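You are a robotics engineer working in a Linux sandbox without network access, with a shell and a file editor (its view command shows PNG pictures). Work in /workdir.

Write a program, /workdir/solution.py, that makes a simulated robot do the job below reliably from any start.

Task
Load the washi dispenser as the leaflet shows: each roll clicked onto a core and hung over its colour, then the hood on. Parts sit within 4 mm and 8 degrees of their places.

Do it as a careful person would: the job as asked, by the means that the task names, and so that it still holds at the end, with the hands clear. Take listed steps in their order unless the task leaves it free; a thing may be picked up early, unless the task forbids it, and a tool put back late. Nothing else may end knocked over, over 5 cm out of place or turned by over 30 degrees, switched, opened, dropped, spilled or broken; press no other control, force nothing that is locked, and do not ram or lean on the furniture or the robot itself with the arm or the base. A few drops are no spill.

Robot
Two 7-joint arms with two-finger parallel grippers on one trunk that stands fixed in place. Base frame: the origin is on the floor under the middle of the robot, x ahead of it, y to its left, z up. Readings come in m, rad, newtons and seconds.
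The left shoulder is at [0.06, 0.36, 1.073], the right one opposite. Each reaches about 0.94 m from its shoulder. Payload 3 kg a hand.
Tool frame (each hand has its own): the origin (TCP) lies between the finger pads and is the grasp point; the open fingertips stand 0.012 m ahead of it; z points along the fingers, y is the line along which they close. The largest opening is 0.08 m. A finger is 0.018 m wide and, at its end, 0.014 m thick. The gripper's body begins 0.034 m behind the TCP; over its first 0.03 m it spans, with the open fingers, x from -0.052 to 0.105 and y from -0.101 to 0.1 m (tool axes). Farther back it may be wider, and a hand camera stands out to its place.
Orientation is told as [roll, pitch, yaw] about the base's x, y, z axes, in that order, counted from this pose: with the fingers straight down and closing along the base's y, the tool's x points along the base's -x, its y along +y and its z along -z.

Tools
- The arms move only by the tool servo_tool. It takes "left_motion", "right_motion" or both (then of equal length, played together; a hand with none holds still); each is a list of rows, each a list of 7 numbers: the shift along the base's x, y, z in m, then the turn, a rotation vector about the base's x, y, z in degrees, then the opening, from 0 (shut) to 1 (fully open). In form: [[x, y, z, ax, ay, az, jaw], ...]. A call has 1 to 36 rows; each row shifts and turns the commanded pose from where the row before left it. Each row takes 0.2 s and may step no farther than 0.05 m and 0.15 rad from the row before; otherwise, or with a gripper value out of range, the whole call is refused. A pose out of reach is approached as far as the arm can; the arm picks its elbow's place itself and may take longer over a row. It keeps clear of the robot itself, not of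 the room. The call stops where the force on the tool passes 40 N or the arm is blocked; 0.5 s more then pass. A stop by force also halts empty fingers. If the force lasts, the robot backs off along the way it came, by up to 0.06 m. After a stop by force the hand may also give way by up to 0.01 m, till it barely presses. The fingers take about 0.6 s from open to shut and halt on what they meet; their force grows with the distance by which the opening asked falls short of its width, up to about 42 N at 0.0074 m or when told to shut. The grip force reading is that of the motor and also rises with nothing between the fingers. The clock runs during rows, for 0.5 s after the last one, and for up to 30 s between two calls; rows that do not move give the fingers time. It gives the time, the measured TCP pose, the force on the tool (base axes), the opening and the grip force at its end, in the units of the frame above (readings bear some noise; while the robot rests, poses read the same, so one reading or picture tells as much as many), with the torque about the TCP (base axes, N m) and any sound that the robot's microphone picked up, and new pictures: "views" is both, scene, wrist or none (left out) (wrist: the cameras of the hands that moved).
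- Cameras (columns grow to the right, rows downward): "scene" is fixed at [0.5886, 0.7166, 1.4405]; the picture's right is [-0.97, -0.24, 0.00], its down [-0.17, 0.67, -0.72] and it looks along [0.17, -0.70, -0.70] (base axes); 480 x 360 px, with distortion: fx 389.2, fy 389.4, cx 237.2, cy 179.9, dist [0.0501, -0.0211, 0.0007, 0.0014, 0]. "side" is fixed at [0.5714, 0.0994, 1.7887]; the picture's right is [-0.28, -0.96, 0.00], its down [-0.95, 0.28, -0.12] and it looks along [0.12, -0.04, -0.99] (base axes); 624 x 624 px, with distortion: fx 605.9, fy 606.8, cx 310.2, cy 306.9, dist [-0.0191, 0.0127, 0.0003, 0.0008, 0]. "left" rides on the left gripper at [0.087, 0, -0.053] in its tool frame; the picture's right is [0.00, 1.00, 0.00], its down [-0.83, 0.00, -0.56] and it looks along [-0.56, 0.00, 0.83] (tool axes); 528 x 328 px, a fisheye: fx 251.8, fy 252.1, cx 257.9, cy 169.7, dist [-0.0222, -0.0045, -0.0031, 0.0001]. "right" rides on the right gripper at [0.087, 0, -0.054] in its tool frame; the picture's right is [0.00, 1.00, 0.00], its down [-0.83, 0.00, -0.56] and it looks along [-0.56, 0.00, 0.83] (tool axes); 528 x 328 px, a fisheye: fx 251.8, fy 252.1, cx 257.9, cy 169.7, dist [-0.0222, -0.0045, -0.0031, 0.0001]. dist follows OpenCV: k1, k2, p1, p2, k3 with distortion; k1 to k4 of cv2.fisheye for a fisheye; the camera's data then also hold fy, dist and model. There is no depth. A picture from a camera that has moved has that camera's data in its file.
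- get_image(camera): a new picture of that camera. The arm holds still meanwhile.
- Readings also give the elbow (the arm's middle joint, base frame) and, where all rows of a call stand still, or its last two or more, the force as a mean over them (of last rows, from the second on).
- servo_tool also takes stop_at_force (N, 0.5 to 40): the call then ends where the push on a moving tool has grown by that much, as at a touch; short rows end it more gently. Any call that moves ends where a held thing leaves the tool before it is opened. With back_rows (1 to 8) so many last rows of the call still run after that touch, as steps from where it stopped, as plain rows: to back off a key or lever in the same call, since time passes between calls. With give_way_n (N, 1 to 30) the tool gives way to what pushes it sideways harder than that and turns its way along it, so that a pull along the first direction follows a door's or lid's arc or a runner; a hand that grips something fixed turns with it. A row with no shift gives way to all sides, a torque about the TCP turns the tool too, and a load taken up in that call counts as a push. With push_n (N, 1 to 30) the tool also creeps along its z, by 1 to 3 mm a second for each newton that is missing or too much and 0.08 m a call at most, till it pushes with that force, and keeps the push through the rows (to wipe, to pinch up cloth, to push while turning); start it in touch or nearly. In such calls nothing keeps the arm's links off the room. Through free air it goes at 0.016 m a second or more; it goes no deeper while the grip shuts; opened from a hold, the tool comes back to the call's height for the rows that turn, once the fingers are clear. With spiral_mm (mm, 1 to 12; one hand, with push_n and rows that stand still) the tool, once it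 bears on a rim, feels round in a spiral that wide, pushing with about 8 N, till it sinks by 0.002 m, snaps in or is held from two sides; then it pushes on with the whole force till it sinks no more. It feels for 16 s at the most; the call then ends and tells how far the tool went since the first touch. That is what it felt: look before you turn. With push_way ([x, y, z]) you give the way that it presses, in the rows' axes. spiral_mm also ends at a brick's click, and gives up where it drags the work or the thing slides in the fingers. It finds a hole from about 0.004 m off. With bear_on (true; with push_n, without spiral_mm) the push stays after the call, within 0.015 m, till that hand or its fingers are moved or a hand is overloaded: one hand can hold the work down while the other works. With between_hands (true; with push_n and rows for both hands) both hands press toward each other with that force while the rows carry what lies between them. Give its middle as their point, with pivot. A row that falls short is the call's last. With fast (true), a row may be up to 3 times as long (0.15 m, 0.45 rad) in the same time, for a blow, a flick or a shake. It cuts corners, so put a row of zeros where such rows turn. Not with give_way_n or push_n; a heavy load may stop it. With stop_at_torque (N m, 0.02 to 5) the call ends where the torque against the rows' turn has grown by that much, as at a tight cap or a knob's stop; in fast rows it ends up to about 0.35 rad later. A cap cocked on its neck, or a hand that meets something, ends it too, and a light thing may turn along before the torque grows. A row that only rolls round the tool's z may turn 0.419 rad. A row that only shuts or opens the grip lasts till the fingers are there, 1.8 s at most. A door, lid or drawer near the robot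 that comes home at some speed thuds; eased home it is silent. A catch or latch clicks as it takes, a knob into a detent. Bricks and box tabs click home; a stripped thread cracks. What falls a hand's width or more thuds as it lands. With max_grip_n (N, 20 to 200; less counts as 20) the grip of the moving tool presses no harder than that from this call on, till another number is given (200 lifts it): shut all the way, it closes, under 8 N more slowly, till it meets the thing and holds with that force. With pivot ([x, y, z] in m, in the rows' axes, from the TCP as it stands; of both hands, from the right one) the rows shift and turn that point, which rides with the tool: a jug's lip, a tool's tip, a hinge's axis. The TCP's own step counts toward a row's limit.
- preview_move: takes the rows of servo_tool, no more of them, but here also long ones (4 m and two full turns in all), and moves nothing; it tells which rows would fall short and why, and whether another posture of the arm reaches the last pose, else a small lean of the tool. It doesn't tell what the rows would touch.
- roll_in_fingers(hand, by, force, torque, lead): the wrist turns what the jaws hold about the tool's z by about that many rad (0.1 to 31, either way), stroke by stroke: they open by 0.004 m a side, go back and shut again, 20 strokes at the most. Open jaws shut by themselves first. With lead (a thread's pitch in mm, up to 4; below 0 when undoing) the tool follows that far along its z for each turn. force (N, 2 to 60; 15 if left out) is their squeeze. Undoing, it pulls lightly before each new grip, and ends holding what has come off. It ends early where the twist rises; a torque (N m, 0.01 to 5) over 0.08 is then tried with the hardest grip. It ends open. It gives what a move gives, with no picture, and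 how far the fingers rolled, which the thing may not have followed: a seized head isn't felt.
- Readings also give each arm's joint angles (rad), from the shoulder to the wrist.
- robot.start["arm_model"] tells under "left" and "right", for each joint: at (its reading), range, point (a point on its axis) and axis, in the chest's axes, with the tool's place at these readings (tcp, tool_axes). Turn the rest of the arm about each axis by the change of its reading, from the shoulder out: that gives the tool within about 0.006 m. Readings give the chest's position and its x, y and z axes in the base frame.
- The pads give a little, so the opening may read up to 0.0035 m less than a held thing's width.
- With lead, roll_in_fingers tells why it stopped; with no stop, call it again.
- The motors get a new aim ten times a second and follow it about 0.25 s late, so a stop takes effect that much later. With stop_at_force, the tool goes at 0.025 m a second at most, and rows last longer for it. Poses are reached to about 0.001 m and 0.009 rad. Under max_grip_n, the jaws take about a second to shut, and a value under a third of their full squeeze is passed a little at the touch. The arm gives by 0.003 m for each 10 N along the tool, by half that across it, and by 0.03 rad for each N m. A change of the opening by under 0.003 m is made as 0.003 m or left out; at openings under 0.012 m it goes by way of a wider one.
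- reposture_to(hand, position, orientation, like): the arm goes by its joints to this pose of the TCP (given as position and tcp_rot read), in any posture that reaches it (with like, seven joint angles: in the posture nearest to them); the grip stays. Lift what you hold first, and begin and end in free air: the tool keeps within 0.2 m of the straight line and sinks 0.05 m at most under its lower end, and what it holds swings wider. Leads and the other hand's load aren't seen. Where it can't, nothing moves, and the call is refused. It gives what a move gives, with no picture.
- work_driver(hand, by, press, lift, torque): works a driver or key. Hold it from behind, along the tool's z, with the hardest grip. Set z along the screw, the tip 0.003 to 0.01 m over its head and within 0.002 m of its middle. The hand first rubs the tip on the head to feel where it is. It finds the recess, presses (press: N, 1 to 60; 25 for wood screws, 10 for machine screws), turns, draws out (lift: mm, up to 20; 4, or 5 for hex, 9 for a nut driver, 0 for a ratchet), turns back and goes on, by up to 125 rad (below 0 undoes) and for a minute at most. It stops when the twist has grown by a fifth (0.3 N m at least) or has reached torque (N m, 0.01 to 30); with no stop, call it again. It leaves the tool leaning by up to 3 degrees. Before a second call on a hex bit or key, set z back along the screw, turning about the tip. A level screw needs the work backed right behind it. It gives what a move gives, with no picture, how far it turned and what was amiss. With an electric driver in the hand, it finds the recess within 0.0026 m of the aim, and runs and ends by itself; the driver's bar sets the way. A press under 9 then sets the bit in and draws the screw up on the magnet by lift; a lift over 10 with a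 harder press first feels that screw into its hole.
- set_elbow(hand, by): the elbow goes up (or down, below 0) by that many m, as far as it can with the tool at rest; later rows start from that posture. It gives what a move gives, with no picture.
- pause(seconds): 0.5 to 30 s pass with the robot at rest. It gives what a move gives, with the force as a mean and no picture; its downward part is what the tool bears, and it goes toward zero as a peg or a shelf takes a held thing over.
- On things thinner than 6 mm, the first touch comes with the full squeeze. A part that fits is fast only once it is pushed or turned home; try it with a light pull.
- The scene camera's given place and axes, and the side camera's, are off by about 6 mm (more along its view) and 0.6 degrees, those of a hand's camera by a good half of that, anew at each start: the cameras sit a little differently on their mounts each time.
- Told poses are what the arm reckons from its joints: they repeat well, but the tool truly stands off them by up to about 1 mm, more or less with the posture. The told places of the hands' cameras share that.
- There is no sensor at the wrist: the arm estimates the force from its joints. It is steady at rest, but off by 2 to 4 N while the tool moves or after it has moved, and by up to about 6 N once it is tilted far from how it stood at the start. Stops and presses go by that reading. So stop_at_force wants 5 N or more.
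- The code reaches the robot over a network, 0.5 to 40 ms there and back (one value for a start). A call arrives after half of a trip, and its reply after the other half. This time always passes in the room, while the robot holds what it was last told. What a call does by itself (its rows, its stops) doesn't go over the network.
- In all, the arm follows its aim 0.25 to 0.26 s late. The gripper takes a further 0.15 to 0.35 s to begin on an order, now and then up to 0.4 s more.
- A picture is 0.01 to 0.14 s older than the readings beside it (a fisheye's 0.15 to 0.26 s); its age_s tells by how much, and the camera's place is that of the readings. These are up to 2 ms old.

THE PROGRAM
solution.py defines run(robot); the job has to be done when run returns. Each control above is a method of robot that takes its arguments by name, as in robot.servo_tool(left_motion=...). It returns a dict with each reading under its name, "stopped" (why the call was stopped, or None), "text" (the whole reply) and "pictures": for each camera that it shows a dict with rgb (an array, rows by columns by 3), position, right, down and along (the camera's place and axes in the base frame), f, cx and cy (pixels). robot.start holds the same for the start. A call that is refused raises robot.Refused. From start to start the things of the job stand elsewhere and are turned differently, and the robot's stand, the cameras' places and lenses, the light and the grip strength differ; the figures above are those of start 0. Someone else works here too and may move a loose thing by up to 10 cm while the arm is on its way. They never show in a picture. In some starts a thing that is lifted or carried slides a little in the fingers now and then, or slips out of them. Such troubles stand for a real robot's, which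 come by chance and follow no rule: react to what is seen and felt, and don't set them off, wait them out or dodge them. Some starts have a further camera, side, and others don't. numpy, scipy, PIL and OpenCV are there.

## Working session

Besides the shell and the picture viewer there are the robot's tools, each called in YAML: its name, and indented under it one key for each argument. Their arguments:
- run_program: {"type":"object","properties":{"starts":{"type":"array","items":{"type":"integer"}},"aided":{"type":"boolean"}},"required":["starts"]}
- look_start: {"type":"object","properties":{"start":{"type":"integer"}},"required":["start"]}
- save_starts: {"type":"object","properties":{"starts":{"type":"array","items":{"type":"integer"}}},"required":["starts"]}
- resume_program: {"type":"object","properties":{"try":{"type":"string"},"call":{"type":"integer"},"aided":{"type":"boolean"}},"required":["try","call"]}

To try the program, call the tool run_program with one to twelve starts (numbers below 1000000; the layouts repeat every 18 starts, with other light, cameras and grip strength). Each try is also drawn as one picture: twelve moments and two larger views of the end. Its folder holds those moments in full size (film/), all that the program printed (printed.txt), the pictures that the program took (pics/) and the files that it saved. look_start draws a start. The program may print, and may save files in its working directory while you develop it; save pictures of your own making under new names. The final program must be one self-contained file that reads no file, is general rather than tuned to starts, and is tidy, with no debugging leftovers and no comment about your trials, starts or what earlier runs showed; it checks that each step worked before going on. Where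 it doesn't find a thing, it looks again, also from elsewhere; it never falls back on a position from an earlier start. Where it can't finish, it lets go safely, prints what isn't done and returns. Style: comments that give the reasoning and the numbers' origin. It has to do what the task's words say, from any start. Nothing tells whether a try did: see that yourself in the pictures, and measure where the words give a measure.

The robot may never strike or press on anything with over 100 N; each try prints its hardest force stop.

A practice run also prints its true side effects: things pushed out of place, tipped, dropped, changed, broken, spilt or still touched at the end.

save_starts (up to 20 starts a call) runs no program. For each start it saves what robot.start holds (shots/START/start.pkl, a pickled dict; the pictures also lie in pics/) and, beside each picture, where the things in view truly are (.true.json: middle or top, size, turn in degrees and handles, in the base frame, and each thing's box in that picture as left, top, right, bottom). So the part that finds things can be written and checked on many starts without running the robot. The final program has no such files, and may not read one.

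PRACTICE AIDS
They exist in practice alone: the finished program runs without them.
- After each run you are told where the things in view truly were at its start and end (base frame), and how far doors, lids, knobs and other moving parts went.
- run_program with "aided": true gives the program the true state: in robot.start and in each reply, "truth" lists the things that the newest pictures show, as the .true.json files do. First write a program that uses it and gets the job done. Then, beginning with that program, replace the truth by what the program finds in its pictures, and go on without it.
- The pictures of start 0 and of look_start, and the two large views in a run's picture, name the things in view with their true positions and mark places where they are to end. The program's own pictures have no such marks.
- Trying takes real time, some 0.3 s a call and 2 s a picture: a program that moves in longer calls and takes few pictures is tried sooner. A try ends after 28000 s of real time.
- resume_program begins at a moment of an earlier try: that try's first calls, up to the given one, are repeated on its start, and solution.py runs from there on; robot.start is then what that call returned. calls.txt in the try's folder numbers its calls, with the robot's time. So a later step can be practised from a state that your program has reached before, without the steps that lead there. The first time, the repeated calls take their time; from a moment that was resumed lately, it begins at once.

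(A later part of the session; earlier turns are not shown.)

```bash
cd /workdir && sed -n 861,1270p solution.py
```

```text
# ---------------------------------------------------------------------------------------------------------------------
# Choosing grips and ways
# ---------------------------------------------------------------------------------------------------------------------
TURNS = np.arange(-180, 180, 10)        # the hand's turn about the axis of what it takes
HOVER = 55 * MM                         # from this far over a grip the camera has the thing in its middle
# A resting hand stays high and near its shoulder, so that the other arm can reach across under it.
PARKED = {"left": shift((0.30, 0.36, 1.30)) @ DOWN, "right": shift((0.30, -0.36, 1.30)) @ DOWN}


@dataclass
class Hold:
    """A kind of grip. The hand may turn about the thing's axis, and lean from it about the tool's `hinge` axis."""
    leans: dict                     # each angle allowed, with its cost
    width: float = 2 * ROLL_R       # of what is between the pads
    opening: float = 64 * MM        # on the way in and out: 10 mm to spare on either side
    # How far short of the thing's origin the TCP may stay. Gripped much farther out, a roll squirts from the pads.
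    back: tuple = (3 * MM, 15 * MM)
    hinge: tuple = (0, 1, 0)


def finger_points(opening):
    """Points on both fingers in the tool frame: 18 mm wide, 14 mm thick at the tip and thicker toward the hand."""
    x, side, outer, z = grid((-9, 0, 9), (-1, 1), (0, 1), (12, 0, -12, -24)).T
    return np.stack([x * MM, side * (opening / 2 + outer * (17 - z / 4) * MM), z * MM], axis=1)


def hand_points():
    """Points on the rest of the hand in the tool frame: its body, the box on its back, the camera and the wrist."""
    across = np.linspace(-104, 104, 15)
    camera = [(x, y, z) for x, z in ((94, -49), (111, -71), (92, -84), (75, -61), (55, -78)) for y in (-15, 0, 15)]
    return np.vstack([grid((-20, 0, 20), across, (-35,)), grid((-28, 28), across[::2], (-70,)),
                      grid((-30, -52), (-20, 0, 20), (-45, -81)), camera, drum(45, -108, count=12)]) * MM


HAND = hand_points()


def shortfall(value, good, least):
    """A cost that is 0 from `good` on, 1 at `least` and endless below that."""
    return np.where(value < least, np.inf, (np.maximum(good - value, 0) / (good - least)) ** 2)


@dataclass
class Plan:
    """How one arm takes a thing and where it sets it down."""
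    arm: Arm
    hold: Hold
    cost: float
    grip: np.ndarray        # the tool in the thing's frame
    target: np.ndarray      # where the thing goes
    take: np.ndarray        # the tool as it takes the thing ...
    put: np.ndarray         # ... and as it lets go
    q: np.ndarray           # the posture for `take`
    height: float = 0.0     # of the tool while it carries

    def stops(self):
        """The corners of the way from taking to letting go."""
        return [raised(pose, self.height - pose[2, 3]) for pose in (self.take, self.put)] + [self.put]


class Planner:
    """Rates grips by the room that hand and arm have, and by how far the joints are from their limits."""

    def __init__(self, arms, scene):
        self.arms, self.scene = arms, scene
        # One arm works at a time, so each has to clear the other only where that one is parked.
        self.parked = {arm: arm.chain.solve(PARKED[arm.side][None])[0][0] for arm in arms}
        self.failed = {arm: [] for arm in arms}     # tool poses where something went wrong, so that others are tried

    def other(self, arm):
        return self.arms[1 - self.arms.index(arm)]

    def arm_clearance(self, arm, q):
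        middles, radii = arm.chain.spheres(q)
        other = self.other(arm)
        others, other_radii = other.chain.spheres(self.parked[other][None])
        between = np.linalg.norm(middles[:, :, None] - others[0], axis=3) - radii[:, None] - other_radii
        # The hand's own points are finer than its balls, so only the arm above it is held against the room.
        # The balls have 20 mm or more to spare, which is given up near things whose place is known so much better.
        room = clearance(middles[:, :7, None], self.scene.room())
        things = clearance(middles[:, :7, None], self.scene.blocks() + self.scene.floor()) + 20 * MM
        return np.minimum(between.min(axis=(1, 2)), (np.minimum(room, things) - radii[:7]).min(axis=1))

    def hand_clearance(self, tools, opening):
        points = apply(tools, np.vstack([HAND, finger_points(opening)]))
        return clearance(points, self.scene.blocks() + self.scene.floor() + self.scene.room())

    def backed_off(self, tools, thing, frames, hold):
        """The tool poses drawn back along the fingers until the tips are 2.5 mm over whatever lies under them."""
        tips = finger_points(hold.opening)
        tips = apply(tools, tips[tips[:, 2] > 10 * MM])
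        heights, up = thing.over_ground(self.scene, frames, tips)
        tools = np.array(tools)
        along = tools[..., :3, 2]
        back = (2.5 * MM - heights.min(axis=-1)) / np.maximum(-np.sum(along * up, axis=-1), 0.3)
        tools[..., :3, 3] -= along * np.maximum(back, hold.back[0])[..., None]
        return tools

    def rate(self, arm, thing, frames, hold):
        """Cost, posture and tool pose (frames x leans x turns) of every way to hold `thing` at each of the frames."""
        grips = np.array([[spin(Z, turn) @ spin(hold.hinge, lean) @ DOWN for turn in TURNS] for lean in hold.leans])
        frames = np.asarray(frames)[:, None, None]
        tools = self.backed_off(frames @ grips, thing, frames, hold)
        # Past 56 degrees from straight down the hand meets the board; the jaws stay about level so both tips clear.
        slant = np.abs(90 - angle(tools[..., :3, 1], Z))
        cost = np.where((angle(tools[..., :3, 2], -Z) < 56) & (slant < 21), 0.06 * slant, np.inf)
        cost += np.array(list(hold.leans.values()))[:, None]
        back = distance(tools, frames)
        cost += np.where(back < hold.back[1], 0.1 * (back ** 2 - hold.back[0] ** 2) / (4 * MM) ** 2, np.inf)
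        cost += thing.turn_cost * np.sin(np.radians(TURNS)) ** 2
        # Once may be chance; a grip like one that has failed three times is given up.
        failures = sum((distance(tools, failed) < 15 * MM) & (turn_between(tools, failed) < 18) for failed in self.failed[arm])
        cost += np.where(failures < 3, 3 * failures, np.inf)

        live = np.isfinite(cost)
        hand, fingers = apply(tools[live], HAND), apply(tools[live], finger_points(hold.opening))
        blocks = self.scene.blocks(thing)
        gap = np.minimum(clearance(fingers, blocks), clearance(hand, blocks + self.scene.floor()))
        cost[live] += 5 * shortfall(gap, 14 * MM, 2.5 * MM)
        cost[live] += 3 * shortfall(clearance(np.hstack([hand, fingers]), self.scene.room()), 50 * MM, 0)

        live = np.isfinite(cost)
        q = np.zeros(cost.shape + (7,))
        if live.any():
            q[live], margin = arm.chain.solve(tools[live])
            cost[live] += 3 * shortfall(margin, 0.35, 0.06) + 3 * shortfall(self.arm_clearance(arm, q[live]), 0.04, 0)
            cost += 0.1 * (q[..., 6] + 0.5) ** 2        # of equal grips, the one that leaves the wrist mid-range
        return cost, q, tools

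    def ease(self, thing, frames, hold, arms=None):
        """For each frame, the cost of the best way to hold the thing there."""
        return np.min([self.rate(arm, thing, frames, hold)[0].min(axis=(1, 2)) for arm in arms or self.arms], axis=0)

    def plan(self, thing, hold, targets, then=None):
        """The best way to bring the thing to one of the targets, given as (cost, frame), or None.

        `then` gives the cost of the next step for some frames.
        """
        targets = sorted(targets, key=lambda target: target[0])
        takes = {arm: self.rate(arm, thing, [thing.pose], hold) for arm in self.arms}
        # A round thing can be set down at any turn about its axis; the hood only one way round or the other.
        mismatch = np.where((TURNS[:, None] - TURNS) % thing.symmetry == 0, 0, np.inf)
        cheapest = min(cost.min() for cost, _, _ in takes.values())
        best = None
        for first in range(0, len(targets), 12):
            prior, frames = map(np.array, zip(*targets[first:first + 12]))
            if np.isinf(cheapest) or best and best.cost < cheapest + prior[0] + 2:
                break
            prior = prior + (then(frames) if then else 0)
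            for arm, (take_cost, take_q, take) in takes.items():
                usable = np.isfinite(take_cost[0]).any(axis=1)
                if not usable.any():
                    continue
                take_cost, take_q, take = take_cost[0, usable], take_q[0, usable], take[0, usable]
                same = replace(hold, leans={lean: 0 for lean in np.array(list(hold.leans))[usable]})
                put_cost, put_q, put = self.rate(arm, thing, frames, same)
                effort = np.linalg.norm(take_q[None, :, :, None] - put_q[:, :, None], axis=-1)
                cost = prior[:, None, None, None] + take_cost[..., None] + put_cost[:, :, None] + mismatch + 0.3 * effort
                for f, lean, a, b in zip(*np.unravel_index(np.argsort(cost, axis=None)[:25], cost.shape)):
                    if cost[f, lean, a, b] >= (best.cost if best else np.inf):
                        break
                    grip = np.linalg.inv(thing.pose) @ take[lean, a]
                    plan = Plan(arm, hold, cost[f, lean, a, b], grip, frames[f], take[lean, a],
                                frames[f] @ spin(Z, TURNS[b] - TURNS[a]) @ grip, take_q[lean, a])
                    if self.set_height(plan, thing):
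                        best = plan
        return best

    def set_height(self, plan, thing):
        """Finds the lowest height at which the thing can be carried, since a slip from low down does least harm."""
        if turn_between(plan.take, plan.put) > 165:
            return False        # near a half turn, a small correction would send the wrist round the other way
        points = np.vstack([HAND, finger_points(plan.hold.opening), apply(np.linalg.inv(plan.grip), thing.outline())])
        lowest = max(plan.take[2, 3] + 25 * MM, plan.put[2, 3] + thing.hover)
        for plan.height in lowest + np.arange(0, 0.13, 0.01):
            stops = plan.stops()
            across = apply(way(stops[0], stops[1:2], step=15 * MM), points)
            if clearance(across, self.scene.blocks(thing) + self.scene.floor()).min() > 10 * MM:
                return (clearance(across, self.scene.room()).min() > 0
                        and self.can_follow(plan.arm, plan.q, way(plan.take, stops, step=0.08), 0.04))
        return False

    def can_follow(self, arm, q, path, least_margin):
        postures, margin = arm.chain.follow(q, path)
        return margin > least_margin and self.arm_clearance(arm, postures).min() > 0

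    def free_way(self, arm, goal, q_goal, onward=()):
        """Stops on which the empty hand gets to the goal by plain rows and can go on from there, or None."""
        points = np.vstack([HAND, finger_points(arm.opening)])
        lowest = max(arm.aim[2, 3], goal[2, 3])
        for height in lowest + np.arange(0, 0.13, 0.02):
            stops = [raised(pose, height - pose[2, 3]) for pose in (arm.aim, goal)] + [goal]
            across = apply(way(stops[0], stops[1:2], step=20 * MM), points)
            if clearance(across, self.scene.blocks() + self.scene.floor()).min() > 15 * MM:
                path = way(arm.aim, stops, step=0.08)
                postures, _ = arm.chain.follow(arm.q, path)
                # Plain rows let the elbow wander; half a radian off the planned posture is where it is put right.
                if (np.abs(postures[-1] - q_goal).max() < 0.5 and clearance(across, self.scene.room()).min() > 0
                        and self.can_follow(arm, arm.q, np.concatenate([path, way(goal, onward, step=0.08)]), 0.1)):
                    return stops
                return None
        return None

    def viewpoint(self, arm, point, yaw, lean, reach):
        """A tool pose and posture whose camera looks at the point from `reach` away, or from as near as can be."""
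        tool = spin(Z, yaw) @ spin(Y, lean) @ DOWN
        camera = tool @ arm.mount
        tool = shift(point - reach * camera[:3, 2] - camera[:3, 3]) @ tool
        shifts = grid(np.arange(-0.24, 0.121, 0.03), np.arange(-0.15, 0.151, 0.05), (0, 0.03, 0.06))
        tools = np.array([shift(each) @ tool for each in shifts])
        q, margin = arm.chain.solve(tools)
        gap = self.hand_clearance(tools, FULL_OPENING)
        cost = (np.linalg.norm(shifts, axis=1) / 0.05 + shortfall(margin, 0.3, 0.1) + shortfall(gap, 0.03, 0.018)
                + shortfall(self.arm_clearance(arm, q), 0.04, 0.01))
        best = np.argmin(cost)
        return cost[best], tools[best], q[best]


# ---------------------------------------------------------------------------------------------------------------------
# Finding the things
# ---------------------------------------------------------------------------------------------------------------------
def nearest(views, point, count=3):
    """The views that show the point largest."""
    ring = drum(15 * MM, 0, count=6) + point
    return sorted((view for view in views if view.shows(ring).mean() > 0.6), key=lambda view: view.scale(point))[:count]


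class Eyes:
    """Keeps the scene up to date from the hand cameras' pictures."""

    def __init__(self, robot, arms, scene):
        self.robot, self.arms, self.scene = robot, arms, scene

    def view(self, arm):
        picture = self.robot.get_image(camera=arm.side)["pictures"][arm.side]
        if arm.mount is None:
            told = shift(picture["position"])
            axes = np.transpose([picture["right"], picture["down"], picture["along"]])
            told[:3, :3] = Rotation.from_matrix(axes).as_matrix()
            arm.mount = np.linalg.inv(arm.pose) @ told
        return View(arm, picture)

    # -- once, at the start ---------------------------------------------------------------------------------------

    def find_board(self, views):
        """The board is the rectangle of its size that has wood all round it. Its colour sets the white balance."""
        # Tried are all places on a table between 0.66 and 0.84 m high where the arms could work.
        shifts = grid(span(0.27, 0.012), span(0.24, 0.012), span(0.09, 0.03))
        pose, = scan(BOARD_PARTS, views, [shift((0.6, 0.0, 0.75))], shifts, 14 * MM)
        turns = [pose @ spin(Z, yaw) for yaw in span(12, 1.5)]
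        pose, = scan(BOARD_PARTS, views, turns, grid(*[span(0.02, 0.005)] * 3), 7 * MM)
        points = apply(pose, grid(span(0.9 * BOARD_HALF[0], 0.01), span(0.9 * BOARD_HALF[1], 0.01), (0,)))
        if not all(view.shows(points).any() for view in views):
            return False
        for view in views:
            seen = np.median(view.read(view.rgb, view.project(points[view.shows(points)])[None])[0], axis=0)
            view.arm.gains = np.float32(np.exp(np.insert(CHROMA["board"], 1, 0)) * seen[1] / seen)
            view.balance()
        found = fit(BOARD_PARTS, views, pose, (10, 10, 10, 0, 0, 2))
        self.scene.board = found.pose
        return found.agreement > 0.3

    def gauge(self, view):
        """The dispenser's edges in one view, or None. Each view gets a fit of its own, as the camera may be 6 mm off."""
        dispenser = self.scene.dispenser
        shifts = grid(span(0.016, 0.002), span(0.016, 0.002), (0,))
        pose, = scan(dispenser.parts(), [view], [dispenser.pose], shifts, 2.5 * MM)
        found = fit(dispenser.parts(), [view], pose, (3, 3, 5, 1, 1, 2), [dispenser.uprights(pose)])
        if found.agreement > 0.4 and found.sight > 0.3:
            return find_edges(dispenser.parts(), view, found.pose, 1.5, [dispenser.uprights(found.pose)])
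        return None

    def calibrate(self, edges, overview):
        """Finds how the cameras truly sit: only with the true mounts do all views of the dispenser agree on its pose.

        Returns False if they can't be made to agree, as when the dispenser was moved between them.
        """
        guess, told = self.scene.dispenser.pose, [arm.mount for arm in self.arms]
        # The spreads of the dispenser's pose, of each mount and of the tool's pose in each view, by the robot's notes.
        spreads = [(5, 5, 5, 0, 0, 2)] + [(3, 3, 3, 0.4, 0.4, 0.4)] * 2 + [(0.4, 0.4, 0.4, 0.08, 0.08, 0.08)] * len(edges)
        spreads = np.multiply(spreads, (MM, MM, MM, 1, 1, 1))

        def poses(values):
            changes = [nudge(each) for each in values.reshape(-1, 6) * spreads]
            return guess @ changes[0], dict(zip(self.arms, np.matmul(told, changes[1:3]))), changes[3:]

        def misses(values):
            dispenser, mounts, errors = poses(values)
            return np.concatenate([each.misses(dispenser, each.view.tool @ error @ mounts[each.view.arm])
                                   for each, error in zip(edges, errors)])

        values = np.zeros(spreads.size)
        for tolerance in (10, 3, 0.8):
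            values = settle(misses, values, tolerance)
        hits = np.split(np.abs(misses(values)) < 1.2, np.cumsum([len(each.points) for each in edges[:-1]]))
        if min(each.mean() for each in hits) < 0.6:
            return False
        self.scene.dispenser.pose, mounts, _ = poses(values)
        for arm in self.arms:
            arm.mount = mounts[arm]
        board = raised(self.scene.board, self.scene.dispenser.pose[2, 3] - self.scene.board[2, 3])
        self.scene.board = fit(BOARD_PARTS, overview, board, (5, 5, 0, 0, 0, 1)).pose
        return True

    def find_cores(self, views):
        """The frames of the cores that stand on posts."""
        cores = []
        for point in self.patches(views, "white", SEAT_Z + HUB_TOP, FLANGE_R + 2 * MM, 12, on_board=True):
            core = self.core(nearest(views, point), shift(point - HUB_TOP * Z))
            if core is not None and all(distance(core, other) > 2 * FLANGE_R for other in cores):
                cores.append(core)
        return cores

    # -- searching ------------------------------------------------------------------------------------------------

    def patches(self, views, material, height, radius, count, on_board=False):
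        """Where, at that height over board or table, the views agree most on a patch of the material of that size."""
        step = 4 * MM
        xs, ys = span(0.3, step), span(0.6, step)
        points = apply(self.scene.board, grid(xs, ys, (0,))).reshape(len(xs), len(ys), 3)
        floor = self.scene.floor_height(points)
        points[..., 2] = floor + height
        votes, weights = 0, 0
        for view in views:
            pixels = view.project(points)
            rays = view.camera[:3, 3] - points
            # Near and steep views count most.
            weight = view.read(view.clear, pixels) * np.abs(0.3 * rays[..., 2] / np.sum(rays ** 2, axis=-1)) ** 3
            votes, weights = votes + weight * view.read(view.shares[material], pixels), weights + weight
        votes = votes / (weights + 0.01) * (floor == self.scene.board[2, 3] if on_board else 1)
        away = np.hypot(*np.meshgrid(*[span(1.5 * radius, step)] * 2)) / radius
        middle, rim = 1.0 * (away < 1), 1.0 * (abs(away - 1.25) < 0.25)
        votes = cv2.filter2D(votes, -1, middle / middle.sum() - rim / rim.sum())
        tops = (votes == cv2.dilate(votes, np.ones((11, 11)))) & (votes > 0.03)
        tops &= clearance(points[..., None, :], self.scene.room()) > 0      # the leaflet has pictures of everything
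        return points[tops][np.argsort(-votes[tops])[:count]]

    def search(self, thing, views, thorough):
        """The likeliest sighting of a missing thing, or None. Unless `thorough`, it must lie as such things do."""
        best = None
        for height in thing.heights if thorough else thing.heights[:1]:
            for point in self.patches(views, thing.material, height, thing.radius, 3, thing is self.scene.dispenser):
                near = nearest(views, point)
                # With so many poses to try, something always fits one view; so of two views, both must show it.
                guesses = thing.guesses(near, point, thorough) if len(near) >= (len(views) if thorough else 1) else []
                if guesses:
                    found = best_fit(thing.parts(), near, guesses, thing.spread, self.scene.screens(thing))
                    # A dozen points of outline can agree by chance, as with the wood's grain.
                    if found.sight > 0.35 and found.evidence > (best.evidence if best else 12):
                        best = found
                        if best.agreement > thing.sure + 0.15:
                            return best
        return best

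    # -- close looks ----------------------------------------------------------------------------------------------

    def confirm(self, thing, views):
        """Measures the thing anew where it should be. If it isn't there, it is missing."""
        found = thing.measure(views, self.scene.screens(thing))
        if found.sight < 0.15:
            return True         # too little of it is in sight to say anything new
        if found.agreement < thing.sure - 0.1:
            thing.lose()
            return False
        self.scene.update(thing, found.pose)
        return True

    def review(self, view, but):
        """Marks as missing whatever the view should show plainly and doesn't: someone has moved it."""
        for thing in self.scene.things:
            if thing is not but and not thing.placed and view.scale(thing.pose[:3, 3]) < 1.1 * MM:
                found = fit(thing.parts(), [view], thing.pose, thing.spread, self.scene.screens(thing), (4, 2))
                if found.sight > 0.6 and found.agreement < thing.sure - 0.3:
                    thing.lose()

    @staticmethod
    def core(views, guess):
        """The frame of a core that stands on its post within 12 mm of the guess, or None."""
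        pose, = scan(CORE_PARTS, views, [guess], grid(span(0.012, 0.002), span(0.012, 0.002), (0,)), 2 * MM)
        found = fit(CORE_PARTS, views, pose, (3, 3, 0.3, 0, 0, 0), reaches=WIDE[1:])
        return found.pose if found.agreement > 0.5 else None


# ---------------------------------------------------------------------------------------------------------------------
# The job
# ---------------------------------------------------------------------------------------------------------------------
# Angles between the fingers and a thing's axis, and what each costs. A lean buys reach but leaves less pad on the rim.
FROM_ABOVE = Hold({0: 0, -12: 0.6, 12: 0.6, -24: 1.6, 24: 1.6, -33: 3, -45: 6, 45: 6})
ACROSS = Hold({side * lean: cost for side in (-1, 1) for lean, cost in ((90, 0), (80, 1), (100, 1), (70, 3), (110, 3))})
HALF_WAY = Hold({-45: 0, -38: 1, 45: 1.5, 54: 1.5, -54: 1.5, -135: 1, -126: 1.5, 135: 1, 126: 1.5, -90: 3, 90: 3})
EITHER_END = Hold({end + lean: cost for end in (0, 180) for lean, cost in FROM_ABOVE.leans.items()})
BY_KNOB = Hold(FROM_ABOVE.leans, width=20 * MM, opening=46 * MM, back=(0, 8 * MM))
# For a roll that has fallen into a tight place: with the very fingertips, or, if it stands, by its faces over the pins.
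BY_TIPS = replace(EITHER_END, opening=53 * MM, back=(10 * MM, 15 * MM))
BY_FACES = Hold({-90: 3, 90: 3}, width=16 * MM, opening=30 * MM, back=(19 * MM, 25 * MM), hinge=(1, 0, 0))
CARRY_STEP = 30 * MM        # 0.15 m/s with something in the hand
HIGH = 0.19                 # over the board: a move by the joints may sink 0.05 m, and the hood on is 0.09 m tall
# Where to aim, try by try, in the dispenser's axes: twice where the picture says, then 2 mm (the play) around that.
SECOND_TRIES = np.array([(0, 0, 0), (0, 0, 0), (2, 0, 0), (-2, 0, 0), (0, 2, 0), (0, -2, 0)]) * MM


class Dropped(Exception):
    """The hand has lost what it held."""


class Job:
    def __init__(self, robot):
        self.arms = [Arm(robot, "left"), Arm(robot, "right")]
        self.scene = Scene()
```

```bash
cd /workdir && sed -n 1271,1684p solution.py
```

```text
        self.eyes = Eyes(robot, self.arms, self.scene)
        self.planner = Planner(self.arms, self.scene)

    def do(self):
        """Takes one step after another, each chosen by how things stand. Without trouble there are about 25."""
        self.survey()
        for _ in range(100):
            waiting = [roll for roll in self.scene.rolls if not roll.placed]
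            if self.scene.missing():
                self.find(self.scene.missing()[0])
            elif waiting:
                # They go in the leaflet's order; only a roll that no grip can get at waits for the others to make room.
                if not (any(self.advance(roll) for roll in waiting) or self.clear_hood_away()):
                    raise Unfinished(f"no grip gets at the {waiting[0].name}")
            elif not self.scene.hood.placed:
                self.cover()
            else:
                return
        raise Unfinished("too many steps went wrong")

    # -- getting about --------------------------------------------------------------------------------------------

    def high(self, pose):
        return raised(pose, max(0, self.scene.board[2, 3] + HIGH - pose[2, 3]))

    def travel(self, arm, goal, q_goal, onward=()):
        """Brings the empty hand to the goal, in a posture from which it can go on through the stops `onward`."""
        self.park(self.planner.other(arm))
        stops = self.planner.free_way(arm, goal, q_goal, onward)
        if stops is not None:
            return arm.move(*stops)
        arm.move(self.high(arm.aim))
        return self.swing(arm, self.high(goal), arm.chain.moved(q_goal, self.high(goal))) and arm.move(goal)

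    def swing(self, arm, goal, q_goal, splits=2):
        """Goes by the joints, which takes the tool on a curve. Where that swings out too far, it goes in halves."""
        postures = np.linspace(arm.q, q_goal, 15)
        tools = arm.chain.forward(postures)[0]
        if (not splits or self.planner.hand_clearance(tools, arm.opening).min() > 15 * MM) and arm.reposture(goal, q_goal):
            return True
        middle = shift((arm.aim[:3, 3] + goal[:3, 3]) / 2 - tools[7, :3, 3]) @ tools[7]
        return (splits > 0 and self.swing(arm, middle, arm.chain.moved(postures[7], middle), splits - 1)
                and self.swing(arm, goal, q_goal, splits - 1))

    def park(self, arm):
        if distance(arm.aim, PARKED[arm.side]) > 0.02:
            arm.move(self.high(arm.aim))
            goal = PARKED[arm.side], self.planner.parked[arm]
            if not self.swing(arm, *goal):
                arm.move(*self.planner.free_way(arm, *goal) or [arm.aim])

    def look(self, point, yaw, lean, reach, arms=None):
        """A view of the point from the given side, as a list that is empty if no arm has a pose for it."""
        choices = []
        for arm in arms or self.arms:
            cost, tool, q = self.planner.viewpoint(arm, point, yaw, lean, reach)
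            choices.append((cost + (distance(arm.aim, PARKED[arm.side]) < 0.02), arm, tool, q))     # rather the one at work
        cost, arm, tool, q = min(choices, key=lambda choice: choice[0])
        return [self.eyes.view(arm)] if np.isfinite(cost) and self.travel(arm, tool, q) else []

    def look_around(self, point, arms=None):
        """Views from two sides, 70 degrees apart, which tell depth as one cannot."""
        return self.look(point, -35, 0, 0.2, arms) + self.look(point, 35, 0, 0.2, arms)

    # -- finding things -------------------------------------------------------------------------------------------

    def survey(self):
        scene = self.scene
        for x, y, z, lean in ((0.5, 0.2, 1.12, 15), (0.45, 0.22, 1.18, 5), (0.58, 0.22, 1.1, 25)):
            for arm, side in zip(self.arms, (1, -1)):
                arm.opening = FULL_OPENING
                arm.move(shift((x, side * y, z)) @ spin(Y, lean) @ DOWN)
            views = self.calibrate([self.eyes.view(arm) for arm in self.arms])
            if views:
                break
            self.withdraw()
        else:
            raise Unfinished("the board with the dispenser was not found")
        self.find_cores(views)
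        for thing in scene.missing():
            found = self.eyes.search(thing, views, thorough=False)
            if found:
                thing.pose = found.pose
                if found.agreement < thing.sure - 0.1:
                    thing.lose()

    def calibrate(self, overview):
        """Shows each camera its half of the table, and the dispenser from all sides. Returns the views, or None."""
        scene = self.scene
        found = self.eyes.find_board(overview) and self.eyes.search(scene.dispenser, overview, thorough=False)
        if not found or found.agreement < 0.3:
            return None
        scene.dispenser.pose = found.pose
        views, edges = [], []
        for arm, side, places in zip(self.arms, (1, -1), ((0.26, 0.04), (-0.38, -0.17))):
            for y in places:
                views += self.look(apply(scene.board, np.array([[0.045, y, 0]]))[0], 0, 15, 0.3, [arm])
            own = []
            for yaw, lean in ((30, 35), (-10, -22), (-70, -10), (-90, 30), (-40, 10), (10, 5), (50, 0)):
                if len(own) < 4:
                    for view in self.look(found.pose[:3, 3], side * yaw, lean, 0.22, [arm]):
                        views.append(view)
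                        own += filter(None, [self.eyes.gauge(view)])
            if len(own) < 3:
                return None
            edges += own
        return views if self.eyes.calibrate(edges, overview) else None

    def find_cores(self, views):
        """Takes more views along the board until they show a core for every roll."""
        cores = self.eyes.find_cores(views)
        for y, yaw in grid((0.24, 0.08, -0.08, -0.24), (0, -50)):
            if len(cores) < len(COLOURS):
                views = views + self.look(apply(self.scene.board, np.array([[0, y, SEAT_Z]]))[0], yaw, 15, 0.24)
                cores = self.eyes.find_cores(views)
        self.scene.cores, self.scene.posts = cores, list(cores)

    def check_posts(self):
        """Looks at every post again, as a core that is still needed may have been overlooked."""
        for post in self.scene.posts:
            views = self.look_around(post[:3, 3])
            if views and self.eyes.core(views, post) is not None:
                self.scene.cores.append(post)
        if not self.scene.cores:
            raise Unfinished("no core is left on the posts")

    def find(self, thing):
        """Looks for a missing thing, first around where it was and then all over the table, until it is sure."""
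        board = self.scene.board
        places = [(point, 0, 0.3) for point in apply(board, grid((0.1, -0.1), (0, -0.22, -0.44, 0.22, 0.44), (0,)))]
        places += [(point, yaw, 0.25) for point, _, _ in places for yaw in (-60, 60)]
        if thing.last is not None:
            places[:0] = [(np.append(thing.last[:2], board[2, 3]), yaw, 0.26) for yaw in (0, -50, 50)]
        for point, yaw, reach in places:
            views = self.look(point, yaw, 15, reach)
            found = views and self.eyes.search(thing, views, thorough=True)
            if found and found.agreement > thing.sure - 0.25:
                # Only close pictures taken after that one count, since the thing may still have been on the move.
                views = self.look_around(found.pose[:3, 3])
                found = views and self.eyes.search(thing, views, thorough=True)
                # They show 150 points of a roll's outline or more; its likeness on leaflet or bay matches 20 at most.
                if found and found.agreement > thing.sure - 0.1 and found.evidence > 35:
                    self.scene.update(thing, found.pose)
                    return
        raise Unfinished(f"the {thing.name} was not found")

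    # -- what every move of a thing shares ------------------------------------------------------------------------

    def pick(self, thing, plan, views):
        """Takes the thing after a last look. Returns False, with the hand empty and clear, if that failed."""
        arm, planned = plan.arm, thing.pose
        hover = raised(plan.take, HOVER)
        arm.opening = plan.hold.opening
        if self.travel(arm, hover, arm.chain.moved(plan.q, hover), [plan.take, *plan.stops()]):
            view = self.eyes.view(arm)
            if self.eyes.confirm(thing, [view, *views]):
                self.eyes.review(view, but=thing)
            # The plan holds as long as the change is within the room that it left around the hand.
            if self.scene.missing() or distance(planned, thing.pose) > 4 * MM:
                return False
            frame = thing.nearest_like(thing.pose, planned)
            if turn_between(frame, planned) > 6:
                return False
            take = self.planner.backed_off(frame @ shift(-plan.grip[:3, 3]) @ plan.grip, thing, frame, plan.hold)
            if arm.move(raised(take, 25 * MM)) and not arm.feel(take, 12):
                arm.jaws(0)
                if abs(arm.width - plan.hold.width) < 6 * MM:
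                    plan.take, plan.grip = take, np.linalg.inv(frame) @ arm.pose
                    return True
                self.let_go(plan)
            arm.move(hover)
        self.planner.failed[arm].append(plan.take)
        return False

    @staticmethod
    def let_go(plan):
        """Opens in two stages, so that the thing comes to rest between the pads before they leave it."""
        plan.arm.jaws(np.clip(plan.arm.width + 2 * MM, plan.hold.width, plan.hold.opening))
        plan.arm.jaws(plan.hold.opening)

    @staticmethod
    def check_grip(plan):
        if "left the tool" in (plan.arm.stopped or "") or abs(plan.arm.width - plan.hold.width) > 8 * MM:
            raise Dropped

    def carry(self, plan, *stops):
        arrived = plan.arm.move(*stops, step=CARRY_STEP)
        self.check_grip(plan)
        return arrived

    def lower(self, plan, put, near):
        """Lowers the held thing, by feel from `near` over its place. Returns how far over its place it came to rest."""
        if self.carry(plan, raised(put, near)):
            plan.arm.feel(raised(put, -4 * MM), 6)
            self.check_grip(plan)
        return plan.arm.pose[2, 3] - put[2, 3]

    def bring(self, thing, plan, aim, near, slack, fasten=None, views=()):
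        """Takes the thing, sets it on its target and lets go. Returns whether it got there.

        `aim` finds the target in a view from over it. The thing is there when it comes to rest no more than `slack`
        too high and `fasten`, if given, has worked. Where that fails, the thing goes back to where it came from.
        """
        if not self.pick(thing, plan, views):
            return False
        arm, held = plan.arm, np.linalg.inv(plan.grip)
        axes = self.scene.dispenser.pose[:3, :3]
        done = False
        try:
            stops = [*plan.stops()[:2], raised(plan.put, thing.hover)]
            for offset in SECOND_TRIES:
                if not self.carry(plan, *stops):
                    break
                view = self.eyes.view(arm)
                if plan.hold is not BY_FACES:       # held by its faces, a roll cannot tip
                    found = thing.in_hand(view, held)
                    if found.agreement > thing.sure - 0.2:
                        held = np.linalg.inv(view.tool) @ found.pose
                target = aim(view)
                if target is None:
                    break
                put = shift(axes @ offset) @ thing.nearest_like(target, plan.put @ held) @ np.linalg.inv(held)
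                if turn_between(put, plan.put) > 20:
                    break       # it has turned in the fingers by more than the plan left room for
                done = self.lower(plan, put, near) < slack and (fasten is None or fasten(arm, put))
                if done:
                    break
                stops = [raised(arm.aim, put[2, 3] + thing.hover - arm.aim[2, 3])]
            if not done:
                self.planner.failed[arm].append(plan.put)
                put = shift(thing.pose[:3, 3] - (plan.take @ held)[:3, 3]) @ plan.take
                self.carry(plan, *(raised(pose, plan.height - pose[2, 3]) for pose in (arm.aim, plan.put, put)))
                self.lower(plan, put, 25 * MM)
            thing.pose = arm.pose @ held
        except Dropped:
            done = False
            thing.lose(arm.pose)
        self.let_go(plan)
        arm.move(raised(arm.aim, HOVER))
        return done

    def set_down(self, thing, plan, views=()):
        self.bring(thing, plan, lambda view: plan.target, near=12 * MM, slack=5 * MM, views=views)

    def over_dispenser(self, thing, view):
        """The place of a roll or the hood, from a new measure of the dispenser; None if that has gone."""
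        return self.scene.place(thing) if self.eyes.confirm(self.scene.dispenser, [view]) else None

    # -- the rolls ------------------------------------------------------------------------------------------------

    def advance(self, roll):
        """Tries the roll's next step. Returns False, having done nothing, if there is no way to."""
        step, next_hold = (self.toward_bay, HALF_WAY) if roll.cored else (self.toward_core, FROM_ABOVE)
        return step(roll) or any(self.shift_aside(roll, hold, next_hold) for hold in (EITHER_END, BY_TIPS, BY_FACES))

    def toward_core(self, roll):
        if not self.scene.cores:
            self.check_posts()
        # The best core is the one that is easiest to take again, and of equals the one with the shortest way.
        cores = np.array(self.scene.cores)
        costs = self.planner.ease(roll, cores, HALF_WAY) + distance(cores, self.scene.dispenser.pose) / 0.1
        costs[distance(cores, roll.pose) < ROLL_R] = 0      # a roll that has fallen onto a core stays with that one
        for index in np.argsort(costs):
            pressers = [arm for arm in self.arms if self.planner.ease(roll, cores[[index]], FROM_ABOVE, [arm])[0] < 6]
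            if not pressers:
                continue
            # A roll that is awkward for the arm that reaches the core is first laid where that arm has it easy.
            if (self.planner.ease(roll, [roll.pose], FROM_ABOVE, pressers)[0] > 4
                    and self.shift_aside(roll, FROM_ABOVE, FROM_ABOVE, pressers)):
                return True
            plan = self.planner.plan(roll, FROM_ABOVE, [(0, cores[index])])
            if plan:
                self.give_core(roll, plan, index)
                return True
        return False

    def shift_aside(self, roll, hold, next_hold, next_arms=None):
        """Sets the roll down on a free spot, if there is one where the next grip is easier."""
        def ease(frames):
            return 2 * self.planner.ease(roll, frames, next_hold, next_arms)

        if hold is BY_FACES:
            rests = [upright(ROLL_R * Z, azimuth, 90) for azimuth in range(0, 360, 90)]
        else:
            lying = spin(X, 180 * (roll.pose[2, 2] < 0 and roll.cored))
            rests = [raised(lying, -apply(lying, roll.outline())[:, 2].min())]
        spots = self.scene.free_spots(roll, roll.pose[:3, 3], 45 * MM)
        plan = self.planner.plan(roll, hold, [(cost, shift(spot) @ rest) for cost, spot in spots for rest in rests], ease)
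        if plan is None or ease([plan.target])[0] + 2 > ease([roll.pose])[0]:
            return False
        self.set_down(roll, plan)
        return True

    def give_core(self, roll, plan, index):
        """Presses the roll onto the core. It is fast when the click was heard, or when the core came up with it."""
        bare = False

        def aim(view):
            """If the post is bare, the core may be stuck in the roll; lowering the roll tells."""
            nonlocal bare
            core = self.eyes.core([view], plan.target)
            bare = core is None
            return plan.target if bare else core

        def click(arm, put):
            heard = arm.text
            if not arm.stopped:
                return False        # the roll met nothing
            if arm.pose[2, 3] - put[2, 3] > 5 * MM:     # the catch is 2 mm short of home, so this is the hub's edge
                arm.seek_hole()
                heard = arm.text
                put = raised(arm.pose, put[2, 3] - arm.pose[2, 3])
                if arm.pose[2, 3] - put[2, 3] > 5 * MM:
                    return False
            # Harder and harder, up to just under the 40 N at which the arm stops; it gives 3 mm for each 10 N.
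            for force in (23, 28, 33, 37):
                if "snap" not in heard:
                    arm.feel(raised(put, -17 * MM), force)
                    self.check_grip(plan)
                    heard = arm.text
                    arm.play(way(arm.aim, [put]))
            return "snap" in heard or bare

        if self.bring(roll, plan, aim, near=22 * MM, slack=HUB_TOP + ROLL_HALF + 3 * MM, fasten=click):
            roll.cored, roll.last = True, None
        if roll.cored or bare:
            del self.scene.cores[index]

    def toward_bay(self, roll):
        """Hangs the roll; or first stands it on its rim near its bay, if all that costs less than the grip as it is."""
        bay = self.scene.place(roll)
        if self.scene.hangs(roll):      # it has slipped from the fingers right into its bay
            self.check_hung([roll], self.look_around(bay[:3, 3]))
            return True
        hangers = [arm for arm in self.arms if np.isfinite(self.planner.ease(roll, [bay], ACROSS, [arm])[0])]
        if not hangers:
            return False

        def ease(frames):
            return self.planner.ease(roll, frames, ACROSS, hangers)

        direct, detour = self.planner.plan(roll, ACROSS, [(0, bay)]), None
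        worth = ease([roll.pose])[0] if direct else np.inf
        if worth > 4:
            stands = [(cost + abs(yaw) / 45, shift(spot + ROLL_R * Z) @ spin(Z, yaw) @ shift(-bay[:3, 3]) @ bay)
                      for cost, spot in self.scene.free_spots(roll, bay[:3, 3], 40 * MM) for yaw in range(-135, 181, 45)]
            detours = [self.planner.plan(roll, hold, stands, ease) for hold in (HALF_WAY, BY_FACES)]
            detour = min(filter(None, detours), key=lambda plan: plan.cost, default=None)
        if detour and detour.cost < worth:
            self.set_down(roll, detour)
        elif direct and self.bring(roll, direct, lambda view: self.over_dispenser(roll, view), 36 * MM, 3 * MM):
            self.check_hung([roll], [self.eyes.view(direct.arm)])
        return bool(direct or detour)

    def check_hung(self, rolls, views):
        if self.eyes.confirm(self.scene.dispenser, views):
            for roll in rolls:
                roll.placed = self.eyes.confirm(roll, views) and self.scene.hangs(roll)

    # -- the hood -------------------------------------------------------------------------------------------------

    def clear_hood_away(self):
        """Sets the hood down well away from all else, as it may block a fallen roll. Returns False if it can't."""
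        scene, hood = self.scene, self.scene.hood
        standing = shift(-scene.board[:3, 3] - HOOD_FOOT * Z) @ scene.board
        spots = scene.free_spots(hood, hood.pose[:3, 3], np.linalg.norm(HOOD_HALF) + 10 * MM)
        plan = self.planner.plan(hood, BY_KNOB, [(cost, shift(spot) @ standing) for cost, spot in spots])
        if plan is None or distance(plan.target, hood.pose) < 0.05:
            return False
        self.set_down(hood, plan, self.look_around(hood.pose[:3, 3] - 0.04 * Z))
        return True

    def cover(self):
        scene, hood = self.scene, self.scene.hood
        # The rolls are checked once more, unless the hood is over them already, but badly, and veils them.
        if clearance(apply(hood.pose, hood.outline()) * (1, 1, 0), scene.dispenser.blocks()) > 0:
            self.check_hung(scene.rolls, self.look_around(scene.dispenser.pose[:3, 3] + AXLE_Z * Z))
            if scene.missing() or not all(roll.placed for roll in scene.rolls):
                return
        views = self.look_around(hood.pose[:3, 3] - 0.04 * Z)
        if not self.eyes.confirm(hood, views):
            return
        plan = self.planner.plan(hood, BY_KNOB, [(0, scene.place(hood))])
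        if plan is None:
            raise Unfinished("no grip gets at the hood")
        # The plinth is 5 mm high, so a hood that stops half of that too high stands on it and not around it.
        if self.bring(hood, plan, lambda view: self.over_dispenser(hood, view), hood.hover, 2.5 * MM, views=views):
            seat = scene.place(hood)[:3, 3]
            knob = hood.knob(self.look_around(seat - 0.02 * Z), seat)
            # With one wall on the plinth the knob would be 2.5 mm too high, and the lean would put it 7 mm aside.
            # Too low it cannot be, though glare on its top may make it look so.
            miss = knob.pose[:3, 3] - seat
            hood.placed = knob.agreement > 0.3 and np.hypot(*miss[:2]) < 4 * MM and miss[2] < 2 * MM

    # -- the end --------------------------------------------------------------------------------------------------

    def withdraw(self):
        """Sets down what a hand may still hold, and brings both hands clear."""
        for arm in self.arms if self.scene.board is not None else ():
            if arm.opening == 0:
                arm.feel(raised(arm.aim, self.scene.board[2, 3] + 15 * MM - arm.aim[2, 3]), 6)
                arm.jaws(FROM_ABOVE.opening)
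            self.park(arm)


def run(robot):
    job = Job(robot)
    try:
        job.do()
    except (Unfinished, robot.Refused) as reason:
        undone = [thing.name for thing in (*job.scene.rolls, job.scene.hood) if not thing.placed]
        print(f"Not finished: {reason}. Not in place: {', '.join(undone)}.")
    finally:
        job.withdraw()
```

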